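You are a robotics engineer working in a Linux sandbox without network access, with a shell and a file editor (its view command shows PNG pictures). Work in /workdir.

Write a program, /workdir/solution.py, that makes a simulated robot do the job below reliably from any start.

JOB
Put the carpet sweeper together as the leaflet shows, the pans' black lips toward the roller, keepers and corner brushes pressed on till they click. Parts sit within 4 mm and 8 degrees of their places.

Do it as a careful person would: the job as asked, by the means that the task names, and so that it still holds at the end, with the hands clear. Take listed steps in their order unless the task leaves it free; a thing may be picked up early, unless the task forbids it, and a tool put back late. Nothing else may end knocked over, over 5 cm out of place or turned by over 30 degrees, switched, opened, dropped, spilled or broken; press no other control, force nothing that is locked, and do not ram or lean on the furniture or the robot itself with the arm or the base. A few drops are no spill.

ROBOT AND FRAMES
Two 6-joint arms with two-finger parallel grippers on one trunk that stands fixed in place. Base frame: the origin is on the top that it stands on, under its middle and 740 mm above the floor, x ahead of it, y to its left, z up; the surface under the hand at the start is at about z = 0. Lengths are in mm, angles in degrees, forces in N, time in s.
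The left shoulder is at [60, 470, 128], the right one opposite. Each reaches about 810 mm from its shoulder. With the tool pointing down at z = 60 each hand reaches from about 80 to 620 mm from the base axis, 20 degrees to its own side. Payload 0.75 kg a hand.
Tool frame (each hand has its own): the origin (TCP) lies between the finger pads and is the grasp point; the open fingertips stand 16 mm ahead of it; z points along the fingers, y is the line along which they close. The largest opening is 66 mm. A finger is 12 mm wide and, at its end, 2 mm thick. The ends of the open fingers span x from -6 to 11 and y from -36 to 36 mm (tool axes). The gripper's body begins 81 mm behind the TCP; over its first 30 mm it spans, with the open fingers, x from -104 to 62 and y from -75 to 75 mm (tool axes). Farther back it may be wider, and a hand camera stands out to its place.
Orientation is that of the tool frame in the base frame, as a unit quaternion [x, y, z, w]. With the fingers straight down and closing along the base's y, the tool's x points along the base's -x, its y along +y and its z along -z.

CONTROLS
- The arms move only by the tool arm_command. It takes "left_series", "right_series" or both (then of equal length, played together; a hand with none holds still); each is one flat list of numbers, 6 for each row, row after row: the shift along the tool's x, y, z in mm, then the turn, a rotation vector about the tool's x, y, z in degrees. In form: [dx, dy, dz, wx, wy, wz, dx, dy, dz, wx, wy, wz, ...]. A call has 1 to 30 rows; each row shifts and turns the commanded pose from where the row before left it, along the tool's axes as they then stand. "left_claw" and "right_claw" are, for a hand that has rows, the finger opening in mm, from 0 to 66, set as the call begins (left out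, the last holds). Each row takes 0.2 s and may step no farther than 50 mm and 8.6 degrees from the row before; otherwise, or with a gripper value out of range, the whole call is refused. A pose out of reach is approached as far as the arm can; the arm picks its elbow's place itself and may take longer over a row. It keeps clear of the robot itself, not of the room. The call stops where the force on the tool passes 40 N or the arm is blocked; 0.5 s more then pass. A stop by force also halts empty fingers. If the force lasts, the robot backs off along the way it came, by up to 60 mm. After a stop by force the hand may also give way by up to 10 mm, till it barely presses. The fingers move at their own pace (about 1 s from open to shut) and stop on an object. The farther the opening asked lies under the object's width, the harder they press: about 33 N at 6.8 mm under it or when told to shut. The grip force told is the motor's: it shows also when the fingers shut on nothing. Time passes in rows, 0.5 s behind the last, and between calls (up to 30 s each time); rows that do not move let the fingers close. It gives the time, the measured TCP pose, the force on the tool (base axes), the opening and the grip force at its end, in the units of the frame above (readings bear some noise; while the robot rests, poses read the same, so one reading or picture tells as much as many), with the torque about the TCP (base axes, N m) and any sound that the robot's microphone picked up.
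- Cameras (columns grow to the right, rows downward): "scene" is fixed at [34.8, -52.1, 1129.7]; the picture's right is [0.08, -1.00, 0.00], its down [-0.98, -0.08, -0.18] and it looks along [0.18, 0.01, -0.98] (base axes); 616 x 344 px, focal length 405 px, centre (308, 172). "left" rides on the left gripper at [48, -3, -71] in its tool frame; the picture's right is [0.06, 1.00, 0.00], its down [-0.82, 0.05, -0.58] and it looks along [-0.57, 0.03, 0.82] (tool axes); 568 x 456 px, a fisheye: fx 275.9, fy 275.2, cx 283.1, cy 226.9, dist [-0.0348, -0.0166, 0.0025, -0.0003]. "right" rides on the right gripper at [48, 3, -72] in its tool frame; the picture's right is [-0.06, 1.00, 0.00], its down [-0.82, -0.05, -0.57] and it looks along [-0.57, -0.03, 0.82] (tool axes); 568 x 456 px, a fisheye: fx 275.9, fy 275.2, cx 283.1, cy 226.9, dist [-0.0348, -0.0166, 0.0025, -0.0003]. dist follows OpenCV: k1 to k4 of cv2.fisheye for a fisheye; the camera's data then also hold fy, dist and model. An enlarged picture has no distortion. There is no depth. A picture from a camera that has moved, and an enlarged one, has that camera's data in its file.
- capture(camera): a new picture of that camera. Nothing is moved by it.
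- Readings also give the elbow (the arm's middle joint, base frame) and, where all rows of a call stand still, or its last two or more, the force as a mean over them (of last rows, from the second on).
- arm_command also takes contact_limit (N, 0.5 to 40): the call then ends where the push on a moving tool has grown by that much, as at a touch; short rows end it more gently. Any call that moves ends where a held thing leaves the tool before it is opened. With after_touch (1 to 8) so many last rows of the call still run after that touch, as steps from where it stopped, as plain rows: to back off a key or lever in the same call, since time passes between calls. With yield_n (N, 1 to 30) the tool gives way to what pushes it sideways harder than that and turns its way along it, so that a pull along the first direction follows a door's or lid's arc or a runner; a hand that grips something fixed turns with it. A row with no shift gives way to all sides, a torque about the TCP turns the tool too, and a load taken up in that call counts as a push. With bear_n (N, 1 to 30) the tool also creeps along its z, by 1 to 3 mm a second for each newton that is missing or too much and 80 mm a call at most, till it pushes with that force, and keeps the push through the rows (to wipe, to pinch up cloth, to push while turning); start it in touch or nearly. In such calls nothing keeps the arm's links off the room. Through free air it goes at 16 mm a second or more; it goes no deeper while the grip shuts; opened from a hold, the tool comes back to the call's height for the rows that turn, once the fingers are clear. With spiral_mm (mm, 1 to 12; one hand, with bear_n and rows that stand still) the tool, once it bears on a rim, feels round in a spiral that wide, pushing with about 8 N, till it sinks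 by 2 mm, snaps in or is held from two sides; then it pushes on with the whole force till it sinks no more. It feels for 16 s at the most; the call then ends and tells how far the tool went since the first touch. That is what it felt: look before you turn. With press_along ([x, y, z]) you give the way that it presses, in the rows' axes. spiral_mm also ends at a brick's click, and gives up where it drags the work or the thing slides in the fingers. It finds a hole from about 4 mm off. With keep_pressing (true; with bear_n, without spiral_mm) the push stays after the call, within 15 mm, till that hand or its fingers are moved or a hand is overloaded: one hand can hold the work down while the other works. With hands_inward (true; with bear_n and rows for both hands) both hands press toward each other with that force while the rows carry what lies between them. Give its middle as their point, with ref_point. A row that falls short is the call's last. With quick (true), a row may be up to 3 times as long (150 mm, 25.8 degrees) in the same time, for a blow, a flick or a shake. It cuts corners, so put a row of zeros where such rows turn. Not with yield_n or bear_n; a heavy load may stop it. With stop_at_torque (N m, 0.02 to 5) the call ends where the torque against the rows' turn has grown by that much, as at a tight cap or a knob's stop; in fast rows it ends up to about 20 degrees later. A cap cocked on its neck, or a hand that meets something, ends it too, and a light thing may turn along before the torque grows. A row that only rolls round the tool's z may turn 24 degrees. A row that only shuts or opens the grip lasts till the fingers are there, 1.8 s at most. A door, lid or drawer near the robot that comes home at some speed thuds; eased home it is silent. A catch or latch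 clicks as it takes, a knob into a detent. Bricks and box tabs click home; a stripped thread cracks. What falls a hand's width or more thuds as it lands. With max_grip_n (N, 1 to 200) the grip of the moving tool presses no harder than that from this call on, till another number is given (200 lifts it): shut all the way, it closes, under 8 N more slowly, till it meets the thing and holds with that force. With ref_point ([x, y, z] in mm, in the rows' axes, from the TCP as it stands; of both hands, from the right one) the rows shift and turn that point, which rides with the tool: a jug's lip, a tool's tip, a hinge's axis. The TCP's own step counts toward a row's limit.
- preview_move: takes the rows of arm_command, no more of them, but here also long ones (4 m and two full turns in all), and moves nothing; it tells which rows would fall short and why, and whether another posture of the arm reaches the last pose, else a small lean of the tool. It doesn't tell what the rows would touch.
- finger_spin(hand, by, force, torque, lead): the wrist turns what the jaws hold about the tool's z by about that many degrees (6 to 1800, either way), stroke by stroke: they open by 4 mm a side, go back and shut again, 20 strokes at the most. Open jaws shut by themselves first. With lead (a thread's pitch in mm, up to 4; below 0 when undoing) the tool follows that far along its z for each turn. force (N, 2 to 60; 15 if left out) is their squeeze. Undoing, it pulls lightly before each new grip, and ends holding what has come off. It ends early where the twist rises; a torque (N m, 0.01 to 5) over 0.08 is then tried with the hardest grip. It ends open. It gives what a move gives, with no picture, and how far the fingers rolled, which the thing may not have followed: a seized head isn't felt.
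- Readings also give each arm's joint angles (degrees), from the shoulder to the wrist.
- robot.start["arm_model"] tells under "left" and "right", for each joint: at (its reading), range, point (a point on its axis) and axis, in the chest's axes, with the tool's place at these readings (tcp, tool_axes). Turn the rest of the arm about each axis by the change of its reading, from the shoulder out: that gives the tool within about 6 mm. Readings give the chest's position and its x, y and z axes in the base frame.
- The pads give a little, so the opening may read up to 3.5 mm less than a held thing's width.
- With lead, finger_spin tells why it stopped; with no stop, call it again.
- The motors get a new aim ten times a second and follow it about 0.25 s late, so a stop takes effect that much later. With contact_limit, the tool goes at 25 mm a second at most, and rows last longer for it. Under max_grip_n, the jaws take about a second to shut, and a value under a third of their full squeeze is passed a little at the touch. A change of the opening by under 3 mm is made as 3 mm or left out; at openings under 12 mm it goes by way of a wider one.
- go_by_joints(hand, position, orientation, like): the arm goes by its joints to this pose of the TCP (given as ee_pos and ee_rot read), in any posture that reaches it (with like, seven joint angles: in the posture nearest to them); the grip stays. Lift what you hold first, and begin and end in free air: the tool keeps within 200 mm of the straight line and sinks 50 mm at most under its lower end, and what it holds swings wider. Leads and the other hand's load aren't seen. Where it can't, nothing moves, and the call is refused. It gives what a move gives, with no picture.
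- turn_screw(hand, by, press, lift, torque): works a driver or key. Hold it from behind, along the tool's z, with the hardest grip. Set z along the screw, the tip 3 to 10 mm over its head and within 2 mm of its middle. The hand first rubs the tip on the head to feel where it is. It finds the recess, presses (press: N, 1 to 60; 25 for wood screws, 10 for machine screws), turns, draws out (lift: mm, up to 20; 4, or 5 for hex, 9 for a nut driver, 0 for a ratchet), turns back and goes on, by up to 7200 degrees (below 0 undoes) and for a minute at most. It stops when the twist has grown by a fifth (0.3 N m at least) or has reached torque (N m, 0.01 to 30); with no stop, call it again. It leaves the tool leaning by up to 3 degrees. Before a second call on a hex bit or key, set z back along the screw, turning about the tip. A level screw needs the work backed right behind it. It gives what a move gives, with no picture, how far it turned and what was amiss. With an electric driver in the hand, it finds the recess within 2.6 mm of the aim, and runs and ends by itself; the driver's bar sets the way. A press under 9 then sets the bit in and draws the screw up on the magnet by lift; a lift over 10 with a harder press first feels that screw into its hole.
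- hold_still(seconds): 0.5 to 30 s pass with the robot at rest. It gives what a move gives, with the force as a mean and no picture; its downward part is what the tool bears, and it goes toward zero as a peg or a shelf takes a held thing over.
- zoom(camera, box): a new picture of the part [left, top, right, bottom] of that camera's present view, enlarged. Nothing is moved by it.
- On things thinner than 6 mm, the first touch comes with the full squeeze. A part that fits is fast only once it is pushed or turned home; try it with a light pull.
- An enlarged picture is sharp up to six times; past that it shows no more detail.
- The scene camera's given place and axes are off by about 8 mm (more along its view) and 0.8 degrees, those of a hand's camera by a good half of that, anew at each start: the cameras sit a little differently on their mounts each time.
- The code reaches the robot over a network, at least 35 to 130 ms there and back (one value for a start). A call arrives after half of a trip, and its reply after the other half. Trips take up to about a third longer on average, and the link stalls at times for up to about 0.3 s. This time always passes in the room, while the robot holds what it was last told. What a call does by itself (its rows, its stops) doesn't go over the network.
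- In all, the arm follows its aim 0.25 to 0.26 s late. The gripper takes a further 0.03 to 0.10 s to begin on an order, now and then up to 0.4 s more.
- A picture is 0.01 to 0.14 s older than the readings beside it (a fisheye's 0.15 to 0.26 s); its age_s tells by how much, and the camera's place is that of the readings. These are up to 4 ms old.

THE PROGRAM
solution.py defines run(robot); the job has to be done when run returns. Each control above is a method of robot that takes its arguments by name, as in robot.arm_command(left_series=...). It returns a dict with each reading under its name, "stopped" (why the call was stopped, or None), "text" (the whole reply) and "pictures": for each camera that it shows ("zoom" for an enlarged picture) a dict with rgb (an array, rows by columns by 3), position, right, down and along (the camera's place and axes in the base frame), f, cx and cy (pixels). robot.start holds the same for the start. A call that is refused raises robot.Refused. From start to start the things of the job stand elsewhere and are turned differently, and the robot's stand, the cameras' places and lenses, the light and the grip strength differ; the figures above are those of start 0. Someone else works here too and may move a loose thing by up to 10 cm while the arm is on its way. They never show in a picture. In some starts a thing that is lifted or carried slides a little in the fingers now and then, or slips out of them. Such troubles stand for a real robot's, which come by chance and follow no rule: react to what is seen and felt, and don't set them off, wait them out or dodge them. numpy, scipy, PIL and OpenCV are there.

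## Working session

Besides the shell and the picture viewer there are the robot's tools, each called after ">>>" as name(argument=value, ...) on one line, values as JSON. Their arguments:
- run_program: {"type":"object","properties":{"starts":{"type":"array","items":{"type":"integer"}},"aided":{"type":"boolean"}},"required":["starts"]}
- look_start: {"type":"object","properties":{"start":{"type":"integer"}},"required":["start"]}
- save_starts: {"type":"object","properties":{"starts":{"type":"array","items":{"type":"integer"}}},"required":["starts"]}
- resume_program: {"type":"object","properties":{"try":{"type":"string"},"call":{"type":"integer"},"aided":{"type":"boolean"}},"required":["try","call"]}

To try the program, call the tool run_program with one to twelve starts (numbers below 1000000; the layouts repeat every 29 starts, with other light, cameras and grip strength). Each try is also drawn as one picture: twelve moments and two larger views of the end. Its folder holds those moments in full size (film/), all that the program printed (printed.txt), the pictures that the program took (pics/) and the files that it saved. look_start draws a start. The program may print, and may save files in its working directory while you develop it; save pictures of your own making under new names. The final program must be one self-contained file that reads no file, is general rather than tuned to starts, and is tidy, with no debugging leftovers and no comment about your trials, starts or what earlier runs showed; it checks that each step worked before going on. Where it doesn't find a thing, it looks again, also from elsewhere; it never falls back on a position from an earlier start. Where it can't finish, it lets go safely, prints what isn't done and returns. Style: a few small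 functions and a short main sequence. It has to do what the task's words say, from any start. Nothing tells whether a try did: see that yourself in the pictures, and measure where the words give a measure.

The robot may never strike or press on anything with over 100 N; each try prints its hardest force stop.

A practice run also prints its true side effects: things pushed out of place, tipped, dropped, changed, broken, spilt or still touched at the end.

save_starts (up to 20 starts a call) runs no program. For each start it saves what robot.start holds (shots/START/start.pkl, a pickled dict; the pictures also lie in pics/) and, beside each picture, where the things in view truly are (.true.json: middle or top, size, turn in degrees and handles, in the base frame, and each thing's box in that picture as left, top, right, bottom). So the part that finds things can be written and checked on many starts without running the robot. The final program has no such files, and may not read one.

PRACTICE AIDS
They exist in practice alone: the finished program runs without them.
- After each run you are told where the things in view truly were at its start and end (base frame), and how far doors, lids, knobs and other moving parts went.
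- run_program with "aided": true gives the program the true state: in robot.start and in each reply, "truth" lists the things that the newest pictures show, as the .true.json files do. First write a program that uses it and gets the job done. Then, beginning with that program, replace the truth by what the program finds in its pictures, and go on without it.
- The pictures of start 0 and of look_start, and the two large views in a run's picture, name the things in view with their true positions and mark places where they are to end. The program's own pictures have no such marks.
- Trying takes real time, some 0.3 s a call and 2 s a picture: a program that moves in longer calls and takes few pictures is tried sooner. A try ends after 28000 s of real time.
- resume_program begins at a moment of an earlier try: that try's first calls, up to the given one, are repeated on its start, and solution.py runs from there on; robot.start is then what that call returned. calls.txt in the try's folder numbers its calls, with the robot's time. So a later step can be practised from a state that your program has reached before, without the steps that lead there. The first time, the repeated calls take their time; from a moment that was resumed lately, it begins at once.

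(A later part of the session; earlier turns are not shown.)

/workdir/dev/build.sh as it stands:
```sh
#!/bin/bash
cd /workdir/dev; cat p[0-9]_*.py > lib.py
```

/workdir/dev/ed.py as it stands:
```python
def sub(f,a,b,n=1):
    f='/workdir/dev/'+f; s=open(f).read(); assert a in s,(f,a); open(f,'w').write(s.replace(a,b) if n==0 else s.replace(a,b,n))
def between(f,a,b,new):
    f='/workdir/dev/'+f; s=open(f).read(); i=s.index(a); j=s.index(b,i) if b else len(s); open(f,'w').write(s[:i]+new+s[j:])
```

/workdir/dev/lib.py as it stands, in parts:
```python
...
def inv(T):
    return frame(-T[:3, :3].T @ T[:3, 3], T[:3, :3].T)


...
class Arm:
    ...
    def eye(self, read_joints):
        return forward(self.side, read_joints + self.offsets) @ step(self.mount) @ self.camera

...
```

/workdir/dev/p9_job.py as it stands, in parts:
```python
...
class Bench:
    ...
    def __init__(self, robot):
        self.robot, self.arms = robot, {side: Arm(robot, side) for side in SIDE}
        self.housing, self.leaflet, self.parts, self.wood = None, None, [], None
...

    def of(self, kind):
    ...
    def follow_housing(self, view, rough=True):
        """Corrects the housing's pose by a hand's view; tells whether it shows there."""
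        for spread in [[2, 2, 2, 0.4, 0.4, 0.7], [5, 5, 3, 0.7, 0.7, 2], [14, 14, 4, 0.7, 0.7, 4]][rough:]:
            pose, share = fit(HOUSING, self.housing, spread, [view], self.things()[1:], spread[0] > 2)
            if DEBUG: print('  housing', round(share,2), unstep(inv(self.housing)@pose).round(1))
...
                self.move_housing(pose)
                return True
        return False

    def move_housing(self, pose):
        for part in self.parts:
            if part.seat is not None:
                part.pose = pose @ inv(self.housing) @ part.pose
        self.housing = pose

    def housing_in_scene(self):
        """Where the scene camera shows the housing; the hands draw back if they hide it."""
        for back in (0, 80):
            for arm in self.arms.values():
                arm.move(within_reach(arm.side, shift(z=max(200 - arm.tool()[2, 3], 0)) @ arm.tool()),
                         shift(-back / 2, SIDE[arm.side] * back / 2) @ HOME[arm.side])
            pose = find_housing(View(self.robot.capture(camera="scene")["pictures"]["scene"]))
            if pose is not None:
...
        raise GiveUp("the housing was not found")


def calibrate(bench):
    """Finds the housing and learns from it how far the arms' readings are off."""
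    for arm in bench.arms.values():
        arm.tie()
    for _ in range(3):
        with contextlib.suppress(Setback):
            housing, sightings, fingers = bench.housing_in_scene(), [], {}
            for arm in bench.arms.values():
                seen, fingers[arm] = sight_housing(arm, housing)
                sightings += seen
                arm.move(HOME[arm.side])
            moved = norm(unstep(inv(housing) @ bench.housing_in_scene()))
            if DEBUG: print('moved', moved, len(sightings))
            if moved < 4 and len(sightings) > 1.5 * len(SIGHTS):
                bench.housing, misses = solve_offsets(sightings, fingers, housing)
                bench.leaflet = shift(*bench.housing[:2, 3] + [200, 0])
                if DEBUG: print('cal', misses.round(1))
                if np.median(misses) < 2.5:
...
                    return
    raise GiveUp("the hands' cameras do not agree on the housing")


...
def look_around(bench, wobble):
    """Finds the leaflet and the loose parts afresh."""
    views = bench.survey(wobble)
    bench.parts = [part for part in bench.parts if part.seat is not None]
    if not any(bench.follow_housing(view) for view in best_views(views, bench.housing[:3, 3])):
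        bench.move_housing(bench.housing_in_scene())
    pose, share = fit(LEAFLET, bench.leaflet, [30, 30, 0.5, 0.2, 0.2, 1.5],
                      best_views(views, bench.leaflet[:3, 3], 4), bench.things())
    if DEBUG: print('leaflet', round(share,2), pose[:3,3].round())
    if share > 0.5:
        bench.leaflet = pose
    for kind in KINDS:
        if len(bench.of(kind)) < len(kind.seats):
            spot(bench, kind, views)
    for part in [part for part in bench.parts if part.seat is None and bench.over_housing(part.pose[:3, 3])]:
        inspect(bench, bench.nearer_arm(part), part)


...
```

View /workdir/out/a.png

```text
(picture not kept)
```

```bash
cd /workdir/dev && export OMP_NUM_THREADS=1 OPENBLAS_NUM_THREADS=1 && grep -n "scene_error\|share > 0.65\|FINGER_ROOT" p*.py; python3 - <<'E'
from ed import *
f='p9_job.py'
sub(f,'''            if share > 0.5:
                self.move_housing(pose)''','''            if share > 0.65:
                self.move_housing(pose)''')
sub(f,'''self.housing, self.leaflet, self.parts, self.wood = None, None, [], None
''','''self.housing, self.leaflet, self.parts, self.wood = None, None, [], None
        self.scene_error = np.eye(4)  # from where the scene camera shows the housing to where the hands find it
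''')
sub(f,'''            if pose is not None:
                return pose
''','''            if pose is not None:
                return self.scene_error @ pose
''')
sub(f,'''                if np.median(misses) < 2.5:
                    return''','''                if np.median(misses) < 2.5:
                    bench.scene_error = bench.housing @ inv(housing)
                    return''')
E
./build.sh; python3 -c "import lib"; sed -n '/def housing_in_scene/,/^# How far/p' p9_job.py
```

```text
p2_shapes.py:36:FINGER_ROOT = box((-26, 33), (4, 29), (-55,))
p2_shapes.py:37:FINGER = Shape(6.0, dark=[np.vstack([FINGER_END, FINGER_ROOT]), np.vstack([FINGER_ROOT, box((-22, 33), (4, 60), (-76,))])])
    def housing_in_scene(self):
        """Where the scene camera shows the housing; the hands draw back if they hide it."""
        for back in (0, 80):
            for arm in self.arms.values():
                arm.move(within_reach(arm.side, shift(z=max(200 - arm.tool()[2, 3], 0)) @ arm.tool()),
                         shift(-back / 2, SIDE[arm.side] * back / 2) @ HOME[arm.side])
            pose = find_housing(View(self.robot.capture(camera="scene")["pictures"]["scene"]))
            if pose is not None:
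                return self.scene_error @ pose
        raise GiveUp("the housing was not found")


def calibrate(bench):
    """Finds the housing and learns from it how far the arms' readings are off."""
    for arm in bench.arms.values():
        arm.tie()
    for _ in range(3):
        with contextlib.suppress(Setback):
            housing, sightings, fingers = bench.housing_in_scene(), [], {}
            for arm in bench.arms.values():
                seen, fingers[arm] = sight_housing(arm, housing)
                sightings += seen
                arm.move(HOME[arm.side])
            moved = norm(unstep(inv(housing) @ bench.housing_in_scene()))
            if DEBUG: print('moved', moved, len(sightings))
            if moved < 4 and len(sightings) > 1.5 * len(SIGHTS):
                bench.housing, misses = solve_offsets(sightings, fingers, housing)
                bench.leaflet = shift(*bench.housing[:2, 3] + [200, 0])
                if DEBUG: print('cal', misses.round(1))
                if np.median(misses) < 2.5:
                    bench.scene_error = bench.housing @ inv(housing)
                    return
    raise GiveUp("the hands' cameras do not agree on the housing")


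# How far a part may be from where it is thought to be: shifts and turns.
```

>>> run_program(starts=[3,28,9,2,53,63,65,69], aided=true)

```text
start 3: the program ran to its end; ended at 1044 s after 619 calls; force stops 0; side effects: none; picture: runs/027_start3/film.png
truly, at the start (base frame, mm): carpet sweeper housing middle [328.0, -4.0, 24.0], turned -87.0 degrees; brush roller middle [467.0, 300.0, 29.0], turned -90.0 degrees; sweeper comb middle [403.0, 300.0, 31.0], turned -90.0 degrees; dust pan middle [475.0, -310.0, 30.0], turned -90.0 degrees; sweeper wheel middle [309.0, -214.0, 31.0], turned -90.0 degrees; sweeper wheel middle [309.0, -278.0, 31.0], turned -90.0 degrees; sweeper comb middle [358.0, 300.0, 31.0], turned -90.0 degrees; dust pan middle [388.0, -310.0, 30.0], turned -90.0 degrees; sweeper wheel middle [309.0, -342.0, 31.0], turned -90.0 degrees; sweeper wheel middle [309.0, -406.0, 31.0], turned -90.0 degrees; axle keeper middle [311.0, 140.0, 6.0], turned -86.0 degrees; corner brush middle [137.0, -35.0, 12.0], turned -93.0 degrees; corner brush middle [173.0, -390.0, 12.0], turned -67.0 degrees; axle keeper middle [215.0, 346.0, 15.0], turned 139.0 degrees; corner brush middle [357.0, -514.0, 12.0], turned -20.0 degrees; corner brush middle [132.0, -221.0, 12.0], turned -168.0 degrees
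truly, at the end (base frame, mm): carpet sweeper housing middle [328.0, -4.0, 24.0], turned -87.0 degrees; brush roller middle [329.0, -5.0, 38.0], turned -87.0 degrees; sweeper comb middle [298.0, -6.0, 35.0], turned -87.0 degrees; dust pan middle [401.0, 1.0, 31.0], turned -87.0 degrees; sweeper wheel middle [385.0, -112.0, 36.0], turned 93.0 degrees; sweeper wheel middle [375.0, 109.0, 36.0], turned 93.0 degrees; sweeper comb middle [358.0, -4.0, 35.0], turned 93.0 degrees; dust pan middle [255.0, -8.0, 31.0], turned 93.0 degrees; sweeper wheel middle [272.0, 104.0, 36.0], turned -87.0 degrees; sweeper wheel middle [281.0, -118.0, 36.0], turned 93.0 degrees; axle keeper middle [332.0, -94.0, 48.0], turned 93.0 degrees; corner brush middle [425.0, -110.0, 50.0], turned -135.0 degrees; corner brush middle [231.0, 103.0, 50.0], turned 129.0 degrees; axle keeper middle [324.0, 86.0, 48.0], turned -88.0 degrees; corner brush middle [241.0, -119.0, 50.0], turned -134.0 degrees; corner brush middle [416.0, 111.0, 50.0], turned 157.0 degrees
The sweeper is put together.
 619 calls

start 28: the program ran to its end; ended at 1277 s after 748 calls; force stops 0; side effects: none; picture: runs/027_start28/film.png
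truly, at the start (base frame, mm): carpet sweeper housing middle [335.0, 48.0, 24.0], turned -94.0 degrees; brush roller middle [468.0, 350.0, 29.0], turned -90.0 degrees; sweeper comb middle [403.0, 350.0, 31.0], turned -90.0 degrees; dust pan middle [475.0, -260.0, 30.0], turned -90.0 degrees; sweeper wheel middle [309.0, -164.0, 31.0], turned -90.0 degrees; sweeper wheel middle [309.0, -228.0, 31.0], turned -90.0 degrees; sweeper comb middle [358.0, 350.0, 31.0], turned -90.0 degrees; dust pan middle [388.0, -260.0, 30.0], turned -90.0 degrees; sweeper wheel middle [309.0, -292.0, 31.0], turned -90.0 degrees; sweeper wheel middle [309.0, -356.0, 31.0], turned -90.0 degrees; axle keeper middle [170.0, 351.0, 6.0], turned 175.0 degrees; corner brush middle [241.0, -193.0, 16.0], turned -33.0 degrees; corner brush middle [102.0, -135.0, 12.0], turned -127.0 degrees; axle keeper middle [251.0, 350.0, 18.0], turned 0.0 degrees; corner brush middle [343.0, -455.0, 12.0], turned -148.0 degrees; corner brush middle [603.0, -237.0, 12.0], turned 123.0 degrees
truly, at the end (base frame, mm): carpet sweeper housing middle [335.0, 48.0, 24.0], turned -94.0 degrees; brush roller middle [334.0, 46.0, 38.0], turned 86.0 degrees; sweeper comb middle [305.0, 49.0, 35.0], turned -94.0 degrees; dust pan middle [263.0, 53.0, 31.0], turned 87.0 degrees; sweeper wheel middle [290.0, 162.0, 36.0], turned 87.0 degrees; sweeper wheel middle [394.0, 154.0, 36.0], turned 87.0 degrees; sweeper comb middle [365.0, 45.0, 35.0], turned -94.0 degrees; dust pan middle [407.0, 44.0, 31.0], turned -94.0 degrees; sweeper wheel middle [276.0, -59.0, 36.0], turned 86.0 degrees; sweeper wheel middle [379.0, -67.0, 36.0], turned 86.0 degrees; axle keeper middle [329.0, -42.0, 48.0], turned 87.0 degrees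; corner brush middle [235.0, -57.0, 50.0], turned -84.0 degrees; corner brush middle [419.0, -69.0, 50.0], turned 140.0 degrees; axle keeper middle [341.0, 138.0, 48.0], turned 86.0 degrees; corner brush middle [435.0, 152.0, 50.0], turned -167.0 degrees; corner brush middle [250.0, 165.0, 50.0], turned 114.0 degrees
pan: the pan is not between the fingers; trying again
The sweeper is put together.
 748 calls

start 9: the program ran to its end; ended at 1272 s after 732 calls; force stops 3, the hardest at 57 N; side effects: none; picture: runs/027_start9/film.png
truly, at the start (base frame, mm): carpet sweeper housing middle [338.0, -5.0, 24.0], turned -90.0 degrees; brush roller middle [468.0, 300.0, 29.0], turned -90.0 degrees; sweeper comb middle [403.0, 300.0, 31.0], turned -90.0 degrees; dust pan middle [286.0, -511.0, 26.0], turned -169.0 degrees; sweeper wheel middle [309.0, -214.0, 31.0], turned -90.0 degrees; sweeper wheel middle [309.0, -278.0, 31.0], turned -90.0 degrees; sweeper comb middle [358.0, 300.0, 31.0], turned -90.0 degrees; dust pan middle [388.0, -310.0, 30.0], turned -90.0 degrees; sweeper wheel middle [309.0, -342.0, 31.0], turned -90.0 degrees; sweeper wheel middle [309.0, -406.0, 31.0], turned -90.0 degrees; axle keeper middle [223.0, 168.0, 15.0], turned 106.0 degrees; corner brush middle [500.0, -95.0, 12.0], turned 96.0 degrees; corner brush middle [200.0, -164.0, 12.0], turned -5.0 degrees; axle keeper middle [185.0, 326.0, 12.0], turned -14.0 degrees; corner brush middle [136.0, -44.0, 12.0], turned 134.0 degrees; corner brush middle [152.0, -301.0, 12.0], turned -16.0 degrees
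truly, at the end (base frame, mm): carpet sweeper housing middle [338.0, -5.0, 24.0], turned -90.0 degrees; brush roller middle [339.0, -7.0, 38.0], turned 90.0 degrees; sweeper comb middle [308.0, -6.0, 35.0], turned -90.0 degrees; dust pan middle [266.0, -6.0, 31.0], turned 90.0 degrees; sweeper wheel middle [287.0, -116.0, 36.0], turned -90.0 degrees; sweeper wheel middle [390.0, -116.0, 36.0], turned 90.0 degrees; sweeper comb middle [368.0, -6.0, 35.0], turned -90.0 degrees; dust pan middle [411.0, -4.0, 31.0], turned -90.0 degrees; sweeper wheel middle [286.0, 105.0, 36.0], turned 90.0 degrees; sweeper wheel middle [390.0, 105.0, 36.0], turned 90.0 degrees; axle keeper middle [338.0, 85.0, 48.0], turned 90.0 degrees; corner brush middle [246.0, -116.0, 50.0], turned -57.0 degrees; corner brush middle [431.0, 106.0, 50.0], turned -64.0 degrees; axle keeper middle [105.0, -124.0, 12.0], turned -50.0 degrees; corner brush middle [431.0, -116.0, 50.0], turned -63.0 degrees; corner brush middle [246.0, 106.0, 50.0], turned -136.0 degrees
comb: the comb does not go into its place; trying again
corner brush: the corner brush is not between the fingers; trying again
keeper: stopped in row 4 (left hand): the force on the tool passed its limit at 53 N (the readings are from af
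keeper: stopped in row 5 (right hand): the force on the tool passed its limit at 46 N (the readings are from a
keeper: stopped in row 4 (right hand): the force on the tool passed its limit at 57 N (the readings are from a
Stopped: it found no way there; nothing moved
Not done: keeper 2
 731 calls

start 2: the program ran to its end; ended at 1337 s after 855 calls; force stops 1, the hardest at 46 N; side effects: none; picture: runs/027_start2/film.png
truly, at the start (base frame, mm): carpet sweeper housing middle [332.0, 2.0, 24.0], turned -91.0 degrees; brush roller middle [467.0, 300.0, 29.0], turned -90.0 degrees; sweeper comb middle [403.0, 300.0, 31.0], turned -90.0 degrees; dust pan middle [476.0, -341.0, 30.0], turned -91.0 degrees; sweeper wheel middle [309.0, -214.0, 31.0], turned -90.0 degrees; sweeper wheel middle [309.0, -278.0, 31.0], turned -90.0 degrees; sweeper comb middle [358.0, 300.0, 31.0], turned -90.0 degrees; dust pan middle [35.0, -261.0, 26.0], turned 107.0 degrees; sweeper wheel middle [309.0, -342.0, 31.0], turned -90.0 degrees; sweeper wheel middle [309.0, -406.0, 31.0], turned -90.0 degrees; axle keeper middle [207.0, 187.0, 15.0], turned -90.0 degrees; corner brush middle [314.0, -480.0, 12.0], turned -22.0 degrees; corner brush middle [486.0, -68.0, 12.0], turned -156.0 degrees; axle keeper middle [66.0, 299.0, 12.0], turned -7.0 degrees; corner brush middle [156.0, -197.0, 12.0], turned -84.0 degrees; corner brush middle [217.0, -383.0, 16.0], turned 61.0 degrees
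truly, at the end (base frame, mm): carpet sweeper housing middle [332.0, 2.0, 24.0], turned -91.0 degrees; brush roller middle [332.0, 0.0, 38.0], turned -91.0 degrees; sweeper comb middle [302.0, 3.0, 35.0], turned -91.0 degrees; dust pan middle [259.0, 3.0, 31.0], turned 89.0 degrees; sweeper wheel middle [278.0, -108.0, 36.0], turned -91.0 degrees; sweeper wheel middle [381.0, -110.0, 36.0], turned -91.0 degrees; sweeper comb middle [362.0, 1.0, 35.0], turned 89.0 degrees; dust pan middle [403.0, 0.0, 31.0], turned -91.0 degrees; sweeper wheel middle [386.0, 113.0, 36.0], turned -91.0 degrees; sweeper wheel middle [282.0, 114.0, 36.0], turned -91.0 degrees; axle keeper middle [334.0, 92.0, 48.0], turned -92.0 degrees; corner brush middle [422.0, -111.0, 50.0], turned 153.0 degrees; corner brush middle [242.0, 115.0, 50.0], turned -112.0 degrees; axle keeper middle [74.0, 311.0, 6.0], turned -31.0 degrees; corner brush middle [427.0, 111.0, 50.0], turned 69.0 degrees; corner brush middle [237.0, -107.0, 50.0], turned 94.0 degrees
n row 5 (left hand): the held thing left the tool; the commanded pose is now the measured one
keeper: stopped in row 6 (left hand): the force on the tool passed its limit at 46 N (the readings are from af
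keeper: out of reach; trying again
keeper: out of reach; trying again
keeper: out of reach; trying again
keeper: out of reach; trying again
keeper: out of reach; trying again
keeper: out of reach; trying again
keeper: out of reach; trying again
keeper: out of reach; trying again
keeper: out of reach; trying again
keeper: out of reach; trying again
keeper: out of reach; trying again
keeper: out of reach; trying again
keeper: out of reach; trying again
keeper: out of reach; trying again
keeper: out of reach; trying again
keeper: out of reach; trying again
keeper: out of reach; trying again
keeper: out of reach; trying again
Stopped: a keeper would not go into its place
Not done: keeper 2
 855 calls

start 53: the program ran to its end; ended at 1299 s after 714 calls; force stops 0; side effects: none; picture: runs/027_start53/film.png
truly, at the start (base frame, mm): carpet sweeper housing middle [320.0, -113.0, 24.0], turned -89.0 degrees; brush roller middle [467.0, 200.0, 29.0], turned -90.0 degrees; sweeper comb middle [403.0, 200.0, 31.0], turned -90.0 degrees; dust pan middle [450.0, -397.0, 30.0], turned -89.0 degrees; sweeper wheel middle [282.0, -304.0, 31.0], turned -89.0 degrees; sweeper wheel middle [283.0, -368.0, 31.0], turned -89.0 degrees; sweeper comb middle [358.0, 200.0, 31.0], turned -90.0 degrees; dust pan middle [540.0, -463.0, 26.0], turned 93.0 degrees; sweeper wheel middle [284.0, -432.0, 31.0], turned -89.0 degrees; sweeper wheel middle [285.0, -496.0, 31.0], turned -89.0 degrees; axle keeper middle [303.0, 200.0, 18.0], turned 0.0 degrees; corner brush middle [481.0, -122.0, 12.0], turned 18.0 degrees; corner brush middle [304.0, -636.0, 12.0], turned -169.0 degrees; axle keeper middle [193.0, 189.0, 14.0], turned 30.0 degrees; corner brush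 middle [450.0, -514.0, 16.0], turned -10.0 degrees; corner brush middle [158.0, -582.0, 12.0], turned -124.0 degrees
truly, at the end (base frame, mm): carpet sweeper housing middle [320.0, -113.0, 24.0], turned -89.0 degrees; brush roller middle [321.0, -111.0, 38.0], turned -89.0 degrees; sweeper comb middle [290.0, -113.0, 35.0], turned 91.0 degrees; dust pan middle [249.0, -115.0, 31.0], turned 91.0 degrees; sweeper wheel middle [374.0, -222.0, 36.0], turned 91.0 degrees; sweeper wheel middle [370.0, -1.0, 36.0], turned 91.0 degrees; sweeper comb middle [351.0, -113.0, 35.0], turned 91.0 degrees; dust pan middle [394.0, -111.0, 31.0], turned -89.0 degrees; sweeper wheel middle [270.0, -224.0, 36.0], turned 91.0 degrees; sweeper wheel middle [266.0, -2.0, 36.0], turned 91.0 degrees; axle keeper middle [319.0, -23.0, 48.0], turned -89.0 degrees; corner brush middle [226.0, -3.0, 50.0], turned -52.0 degrees; corner brush middle [229.0, -225.0, 50.0], turned 103.0 degrees; axle keeper middle [322.0, -203.0, 48.0], turned 91.0 degrees; corner brush middle [414.0, -222.0, 50.0], turned -55.0 degrees; corner brush middle [411.0, 0.0, 50.0], turned 132.0 degrees
pan: the pan does not go into its place; trying again
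corner brush: the corner brush has been moved; trying again
The sweeper is put together.
 714 calls

start 63: the program ran to its end; ended at 1106 s after 655 calls; force stops 0; side effects: none; picture: runs/027_start63/film.png
truly, at the start (base frame, mm): carpet sweeper housing middle [328.0, -11.0, 24.0], turned -90.0 degrees; brush roller middle [468.0, 300.0, 29.0], turned -90.0 degrees; sweeper comb middle [403.0, 300.0, 31.0], turned -90.0 degrees; dust pan middle [475.0, -310.0, 30.0], turned -90.0 degrees; sweeper wheel middle [309.0, -214.0, 31.0], turned -90.0 degrees; sweeper wheel middle [309.0, -278.0, 31.0], turned -90.0 degrees; sweeper comb middle [358.0, 300.0, 31.0], turned -90.0 degrees; dust pan middle [589.0, -334.0, 26.0], turned 87.0 degrees; sweeper wheel middle [309.0, -342.0, 31.0], turned -90.0 degrees; sweeper wheel middle [309.0, -406.0, 31.0], turned -90.0 degrees; axle keeper middle [198.0, 233.0, 14.0], turned 12.0 degrees; corner brush middle [371.0, -464.0, 12.0], turned -177.0 degrees; corner brush middle [68.0, -141.0, 12.0], turned 17.0 degrees; axle keeper middle [251.0, 300.0, 18.0], turned 0.0 degrees; corner brush middle [413.0, -192.0, 16.0], turned -5.0 degrees; corner brush middle [134.0, -166.0, 12.0], turned 167.0 degrees
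truly, at the end (base frame, mm): carpet sweeper housing middle [324.0, -18.0, 24.0], turned -88.0 degrees; brush roller middle [325.0, -16.0, 38.0], turned -88.0 degrees; sweeper comb middle [295.0, -20.0, 35.0], turned 92.0 degrees; dust pan middle [395.0, -16.0, 31.0], turned -88.0 degrees; sweeper wheel middle [379.0, -127.0, 36.0], turned -88.0 degrees; sweeper wheel middle [269.0, 93.0, 36.0], turned 92.0 degrees; sweeper comb middle [355.0, -18.0, 35.0], turned 92.0 degrees; dust pan middle [252.0, -20.0, 31.0], turned 92.0 degrees; sweeper wheel middle [276.0, -131.0, 36.0], turned 92.0 degrees; sweeper wheel middle [372.0, 95.0, 36.0], turned 92.0 degrees; axle keeper middle [327.0, -108.0, 48.0], turned 91.0 degrees; corner brush middle [235.0, -132.0, 50.0], turned 156.0 degrees; corner brush middle [413.0, 96.0, 50.0], turned 34.0 degrees; axle keeper middle [321.0, 72.0, 48.0], turned 92.0 degrees; corner brush middle [420.0, -126.0, 50.0], turned 68.0 degrees; corner brush middle [228.0, 90.0, 50.0], turned 179.0 degrees
pan: out of reach; trying again
The sweeper is put together.
 655 calls

start 65: the program ran to its end; ended at 1185 s after 747 calls; force stops 0; side effects: none; picture: runs/027_start65/film.png
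truly, at the start (base frame, mm): carpet sweeper housing middle [337.0, 31.0, 24.0], turned -90.0 degrees; brush roller middle [468.0, 350.0, 29.0], turned -90.0 degrees; sweeper comb middle [403.0, 350.0, 31.0], turned -90.0 degrees; dust pan middle [412.0, -242.0, 30.0], turned 81.0 degrees; sweeper wheel middle [309.0, -164.0, 31.0], turned -90.0 degrees; sweeper wheel middle [309.0, -228.0, 31.0], turned -90.0 degrees; sweeper comb middle [358.0, 350.0, 31.0], turned -90.0 degrees; dust pan middle [45.0, -262.0, 26.0], turned 124.0 degrees; sweeper wheel middle [309.0, -292.0, 31.0], turned -90.0 degrees; sweeper wheel middle [309.0, -356.0, 31.0], turned -90.0 degrees; axle keeper middle [103.0, 112.0, 12.0], turned 146.0 degrees; corner brush middle [494.0, -14.0, 12.0], turned 14.0 degrees; corner brush middle [449.0, -375.0, 16.0], turned 34.0 degrees; axle keeper middle [239.0, 424.0, 15.0], turned -72.0 degrees; corner brush middle [247.0, -459.0, 12.0], turned 143.0 degrees; corner brush middle [116.0, -78.0, 12.0], turned -96.0 degrees
truly, at the end (base frame, mm): carpet sweeper housing middle [337.0, 31.0, 24.0], turned -90.0 degrees; brush roller middle [338.0, 32.0, 38.0], turned -90.0 degrees; sweeper comb middle [308.0, 30.0, 35.0], turned -90.0 degrees; dust pan middle [265.0, 31.0, 31.0], turned 90.0 degrees; sweeper wheel middle [287.0, 141.0, 36.0], turned 90.0 degrees; sweeper wheel middle [390.0, 140.0, 36.0], turned 90.0 degrees; sweeper comb middle [368.0, 30.0, 35.0], turned 90.0 degrees; dust pan middle [409.0, 31.0, 31.0], turned -90.0 degrees; sweeper wheel middle [285.0, -80.0, 36.0], turned -90.0 degrees; sweeper wheel middle [389.0, -80.0, 36.0], turned 90.0 degrees; axle keeper middle [338.0, 121.0, 48.0], turned 90.0 degrees;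 corner brush middle [246.0, 142.0, 50.0], turned -16.0 degrees; corner brush middle [429.0, -81.0, 50.0], turned -162.0 degrees; axle keeper middle [337.0, -59.0, 48.0], turned 90.0 degrees; corner brush middle [244.0, -80.0, 50.0], turned 130.0 degrees; corner brush middle [431.0, 141.0, 50.0], turned -97.0 degrees
comb: the comb does not go into its place; trying again
The sweeper is put together.
 747 calls

start 69: the program ran to its end; ended at 941 s after 564 calls; force stops 0; side effects: none; picture: runs/027_start69/film.png
truly, at the start (base frame, mm): carpet sweeper housing middle [329.0, -124.0, 24.0], turned -87.0 degrees; brush roller middle [468.0, 200.0, 29.0], turned -90.0 degrees; sweeper comb middle [403.0, 200.0, 31.0], turned -90.0 degrees; dust pan middle [475.0, -410.0, 30.0], turned -90.0 degrees; sweeper wheel middle [309.0, -314.0, 31.0], turned -90.0 degrees; sweeper wheel middle [309.0, -378.0, 31.0], turned -90.0 degrees; sweeper comb middle [358.0, 200.0, 31.0], turned -90.0 degrees; dust pan middle [388.0, -410.0, 30.0], turned -90.0 degrees; sweeper wheel middle [309.0, -442.0, 31.0], turned -90.0 degrees; sweeper wheel middle [309.0, -506.0, 31.0], turned -90.0 degrees; axle keeper middle [303.0, 200.0, 18.0], turned 0.0 degrees; corner brush middle [289.0, -587.0, 12.0], turned -138.0 degrees; corner brush middle [160.0, -109.0, 12.0], turned -30.0 degrees; axle keeper middle [122.0, 208.0, 12.0], turned 9.0 degrees; corner brush middle [338.0, -584.0, 12.0], turned 61.0 degrees; corner brush middle [57.0, -144.0, 12.0], turned -107.0 degrees
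truly, at the end (base frame, mm): carpet sweeper housing middle [329.0, -124.0, 24.0], turned -87.0 degrees; brush roller middle [329.0, -122.0, 38.0], turned -87.0 degrees; sweeper comb middle [299.0, -124.0, 35.0], turned -87.0 degrees; dust pan middle [257.0, -127.0, 31.0], turned 93.0 degrees; sweeper wheel middle [282.0, -236.0, 36.0], turned 93.0 degrees; sweeper wheel middle [376.0, -9.0, 36.0], turned 92.0 degrees; sweeper comb middle [359.0, -122.0, 35.0], turned 93.0 degrees; dust pan middle [401.0, -120.0, 31.0], turned -87.0 degrees; sweeper wheel middle [386.0, -232.0, 36.0], turned 93.0 degrees; sweeper wheel middle [272.0, -16.0, 36.0], turned 93.0 degrees; axle keeper middle [325.0, -34.0, 48.0], turned 93.0 degrees; corner brush middle [231.0, -17.0, 50.0], turned -74.0 degrees; corner brush middle [427.0, -230.0, 50.0], turned -130.0 degrees; axle keeper middle [333.0, -214.0, 48.0], turned -87.0 degrees; corner brush middle [242.0, -239.0, 50.0], turned -30.0 degrees; corner brush middle [416.0, -9.0, 50.0], turned 150.0 degrees
The sweeper is put together.
 564 calls
```

```bash
cd /workdir/dev; wc -l p*.py; cat build.sh; cat ../solution.py; cat p1_geom.py
```

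```text
  154 p1_geom.py
  144 p2_shapes.py
  251 p3_vision.py
   73 p4_kin.py
  172 p5_arm.py
   80 p6_cal.py
  119 p7_find.py
  103 p8_plan.py
  455 p9_job.py
 1551 total
#!/bin/bash
cd /workdir/dev; cat p[0-9]_*.py > lib.py
import sys; sys.path.insert(0,'/workdir/dev')
import hooks,lib,traceback
lib.DEBUG=1; lib.checkpoint=hooks.checkpoint
def run(robot):
    hooks.drive(lib,robot)
import collections
import contextlib
import copy
import dataclasses
import functools
import itertools

import cv2
import numpy as np
from scipy import ndimage
from scipy.optimize import least_squares
from scipy.spatial import ConvexHull
from scipy.spatial.transform import Rotation

RNG = np.random.default_rng(0)
UP = np.array([0.0, 0.0, 1.0])


# ---------------------------------------------------------------- poses (4 x 4; mm, degrees)

def frame(p=(0, 0, 0), R=None):
    T = np.eye(4)
    T[:3, 3] = p
    if R is not None:
        T[:3, :3] = R
    return T


def turn(x=0.0, y=0.0, z=0.0):
    return frame(R=Rotation.from_rotvec([x, y, z], degrees=True).as_matrix())


def shift(x=0.0, y=0.0, z=0.0):
    return frame((x, y, z))


def step(v):
    """The pose change made of a shift and a rotation vector."""
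    return shift(*v[:3]) @ turn(*v[3:])


def unstep(T):
    return np.r_[T[:3, 3], Rotation.from_matrix(T[:3, :3]).as_rotvec(degrees=True)]


def inv(T):
    return frame(-T[:3, :3].T @ T[:3, 3], T[:3, :3].T)


def apply(T, points):
    return np.asarray(points, float) @ T[:3, :3].T + T[:3, 3]


def norm(v):
    return np.linalg.norm(v, axis=-1)


def unit(v):
    return v / np.maximum(norm(v), 1e-9)[..., None]


def heading(v):
    return np.degrees(np.arctan2(v[1], v[0]))


def wrap(angle, period=360.0):
    return (angle + period / 2) % period - period / 2


# ---------------------------------------------------------------- shapes made of convex solids

def box(xs, ys, zs):
    return np.array(list(itertools.product(xs, ys, zs)), float)


def rod(axis, profile, sides=24):
    """A solid of revolution; the profile lists (place along the axis, radius)."""
    angles = np.arange(sides) * 2 * np.pi / sides
    points = [(r * np.cos(a), r * np.sin(a), h) for h, r in profile for a in angles]
    return np.roll(points, axis + 1, axis=1)


def mirrored(*solids):
    """Each solid in all four quadrants (once where it is symmetric itself)."""
    found = {}
    for points, sx, sy in itertools.product(solids, (1, -1), (1, -1)):
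        twin = points * [sx, sy, 1]
        found[frozenset(map(tuple, twin.round(3)))] = twin
    return list(found.values())


class Shape:
    """Solids by colour, with points along their edges to be matched in pictures.

    An edge point has its place p, its direction t and the normals a and b of the faces that meet there."""

    def __init__(self, spacing=3.0, marks=(), **solids):
        planes, edges, self.solids = [], [], []
        self.paints = np.array([colour for colour, group in solids.items() for _ in group])
        for colour, group in solids.items():
            for points in group:
                hull = ConvexHull(points)
                planes.append(np.unique(hull.equations.round(5), axis=0))
                edges += [(*e, colour, False) for e in self.edges_of(hull, spacing)]
                self.solids.append(points)
        edges += [(p, np.cross(UP, dark), UP, unit(UP + 0.6 * dark), colour, True) for p, dark in marks]
        self.planes = np.vstack(planes)
        self.first = np.cumsum([0] + [len(p) for p in planes[:-1]])
        self.edges = p, _, a, b, _, marked = list(map(np.array, zip(*edges)))
        inward_a, inward_b = unit(a * (a * b).sum(1)[:, None] - b), unit(b * (a * b).sum(1)[:, None] - a)
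        self.keep(marked | ~self.contains(p + 0.1 * a + 0.3 * inward_a) & ~self.contains(p + 0.1 * b + 0.3 * inward_b))

    def keep(self, which):
        self.edges = self.p, self.t, self.a, self.b, self.colour, self.marked = [v[which] for v in self.edges]
        self.sharp = (self.a * self.b).sum(1) < 0.9

    @staticmethod
    def edges_of(hull, spacing):
        for i, j in zip(np.repeat(np.arange(len(hull.simplices)), 3), hull.neighbors.ravel()):
            a, b = hull.equations[i, :3], hull.equations[j, :3]
            if i < j and a @ b < 0.9999:
                p, q = hull.points[np.intersect1d(hull.simplices[i], hull.simplices[j])]
                n = max(1, int(norm(q - p) / spacing))
                for f in (np.arange(n) + 0.5) / n:
                    yield p + f * (q - p), unit(q - p), a, b

    def distance(self, points):
        """Roughly how far points lie outside the shape (below 0 inside)."""
        height = points @ self.planes[:, :3].T + self.planes[:, 3]
        return np.maximum.reduceat(height, self.first, axis=1).min(1)

    def contains(self, points):
        return self.distance(points) < 0

    def crossings(self, points, eye, margin=0.0):
        """For each point and solid: at what share of the way to the eye the line leaves it (0 if it misses it)."""
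        h0 = (points + 0.6 * unit(eye - points)) @ self.planes[:, :3].T + self.planes[:, 3] - margin
        h1 = self.planes[:, :3] @ eye + self.planes[:, 3] - margin
        slope = h1 - h0
        slope[np.abs(slope) < 1e-9] = 1e-9
        cross = -h0 / slope
        enter = np.maximum.reduceat(np.where(slope < 0, cross, 0), self.first, axis=1)
        leave = np.minimum.reduceat(np.where(slope > 0, cross, 1), self.first, axis=1).clip(0, 1)
        return leave * (enter < leave)

    def hides(self, points, eye, margin=0.0, colours=None):
        """Whether the shape (or what it has of each point's colour) stands between the eye and the points."""
        crossed = self.crossings(points, eye, margin) > 0
        return (crossed if colours is None else crossed & (colours[:, None] == self.paints)).any(1)

    def shows(self, colour, points, eye, covered=0.0):
        """Whether the eye sees this colour of the shape before the points, given what share of the way is covered."""
        crossings = self.crossings(points, eye)
        return (crossings.max(1) > covered) & (self.paints[crossings.argmax(1)] == colour)
```

```bash
cd /workdir/dev; cat hooks.py ed.py t22.py tr.py
```

```text
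"""dev only: numbers the pictures, logs fits and truth."""
import sys,pickle,time
sys.path.insert(0,'/workdir/dev')
import numpy as np
np.set_printoptions(precision=2,suppress=True,linewidth=200)
LOG=dict(views={},fits=[],truth={},calls=[],notes=[])
class Tap:
    def __init__(s,robot): s._r=robot; s.n=0; s.start=robot.start; s.Refused=robot.Refused; s.mark(robot.start); s.last=robot.start
    def mark(s,r):
        for k,p in r.get('pictures',{}).items(): p['id']=f'{s.n:03d}_{k}'
        if r.get('truth'): LOG['truth'][s.n]=r['truth']
    def __getattr__(s,name):
        f=getattr(s._r,name)
        def call(**k):
            r=f(**k); s.n+=1; s.mark(r)
            LOG['calls'].append((s.n,name,{a:b for a,b in k.items() if 'series' not in a},{a:b for a,b in r.items() if a not in('pictures','truth')}))
            if 'time' in r: s.last=r
            return r
        return call
def install(lib,robot):
    tap=Tap(robot); init=lib.View.__init__; fit=lib.fit; LOG['tap']=None
    def vinit(v,p,*a): init(v,p,*a); v.id=p.get('id')
    lib.View.__init__=vinit
    def name(sh):
        for k,v in vars(lib).items():
            if v is sh: return k
            if getattr(v,'shape',None) is sh: return k
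                for kk,vv in v.items():
                    if vv is sh or getattr(vv,'shape',None) is sh: return kk
    def lfit(shape,guess,spread,views,*a,**k):
        T,q=fit(shape,guess,spread,views,*a,**k)
        LOG['fits'].append(dict(n=tap.n,shape=name(shape),guess=guess,spread=spread,pose=T,share=q,views=[(v.id,v.pose,getattr(v,'tool',None),getattr(v,'opening',None),v.cast) for v in views]))
        return T,q
    lib.fit=lfit
    if hasattr(lib,'Arm'):
        pv=lib.Arm.place_view
        def lpv(a,v):
            r=pv(a,v); LOG['views'][v.id]=dict(pose=v.pose,tool=v.tool,opening=v.opening,cast=v.cast,q=v.read_joints,side=a.side); return r
        lib.Arm.place_view=lpv
        sd=lib.Arm.send
        def lsd(a,*x,**k):
            sd(a,*x,**k); LOG.setdefault('cmd',[]).append((tap.n,a.side,a.command,a.read_pose(),a.reading[a.side+'_force'],a.reading[a.side+'_torque']))
        lib.Arm.send=lsd
    return tap
def save(**k): LOG.update(k); pickle.dump(LOG,open('log.pkl','wb'))

class _P(pickle.Pickler):
    def persistent_id(s,o):
        import lib
        if isinstance(o,Tap): return 'robot'
        if isinstance(o,lib.Kind): return o.name
def checkpoint(bench):
    with open(f'ck_{bench.robot.n}.pkl','wb') as f: _P(f).dump(bench)
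def restore(robot,run,n):
    import lib,glob
    class U(pickle.Unpickler):
        def persistent_load(s,k): return robot if k=='robot' else [x for x in lib.KINDS if x.name==k][0]
    robot.n=n; b=U(open(f'/workdir/runs/{run}/ck_{n}.pkl','rb')).load()
    return b
def drive(lib,robot,job=None):
    import traceback
    robot=install(lib,robot); sys.stdout=open('out.txt','w',1); benches=[]; init=lib.Bench.__init__
    def binit(b,r): init(b,r); benches.append(b)
    lib.Bench.__init__=binit
    try:
        if job: job(robot,benches)
        else: lib.run(robot)
    except Exception: traceback.print_exc(file=sys.stdout)
    bench=benches[0]; save(H=bench.housing,arms={h:(a.offsets,a.mount,a.camera) for h,a in bench.arms.items()}); sys.stdout=sys.__stdout__
    print(''.join(l[:110].rstrip()+'\n' for l in open('out.txt') if 'again' in l or l.startswith(('Stopped','Not done','The sw','Trace')) or 'Error' in l)[-900:],robot.n,'calls')
def sub(f,a,b,n=1):
    f='/workdir/dev/'+f; s=open(f).read(); assert a in s,(f,a); open(f,'w').write(s.replace(a,b) if n==0 else s.replace(a,b,n))
def between(f,a,b,new):
    f='/workdir/dev/'+f; s=open(f).read(); i=s.index(a); j=s.index(b,i) if b else len(s); open(f,'w').write(s[:i]+new+s[j:])
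import pickle,sys,numpy as np
from lib import *
np.set_printoptions(precision=1,suppress=True,linewidth=200)
run,a,b=sys.argv[1],*map(int,sys.argv[2:4])
L=pickle.load(open(f"/workdir/runs/{run.replace('_','_start')}/log.pkl",'rb'))
for c in L['calls']:
    r=c[3]
    if a<=c[0]<=b and 'time' in r:
        h='right' if r['right_ee_pos'][2]<r['left_ee_pos'][2] else 'left'
        T=frame(r[h+'_ee_pos'],Rotation.from_quat(r[h+'_ee_rot']).as_matrix()); T=forward(h,joints_for(h,T)+L['arms'][h][0])
        print(c[0],c[1][:3],h[0],{k:v for k,v in c[2].items() if k not in('position','orientation','press_along','hand')},r['time'],apply(T,FINGERTIPS),r[h+'_force'],r[h+'_opening'],r.get('heard') or '',(r['stopped'] or '')[:20])
# tr.py RUN name a b : true pose of the named parts in the housing's frame, when it changes
import pickle,sys,numpy as np
from lib import *
np.set_printoptions(precision=1,suppress=True,linewidth=200)
run,name=sys.argv[1:3]; a,b=map(int,sys.argv[3:5])
L=pickle.load(open(f"/workdir/runs/{run.replace('_','_start')}/log.pkl",'rb'))
H=None;last=None
for n,T in sorted(L['truth'].items()):
    for t in T:
        if 'housing' in t['name']: H=shift(*t['centre'][:2])@turn(z=wrap(t['yaw']+90,180))
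    if a<=n<=b:
        s=[(apply(inv(H),t['centre']).round(1).tolist(),round(float(t['yaw']-heading(H[:2,0]))),t['tilt'],t['foot_top_z']) for t in T if name in t['name']]
        s=[x for x in s if len(sys.argv)>5 or norm(np.array(x[0][:2]))<170]
        if s!=last and s: print(n,s); last=s
```

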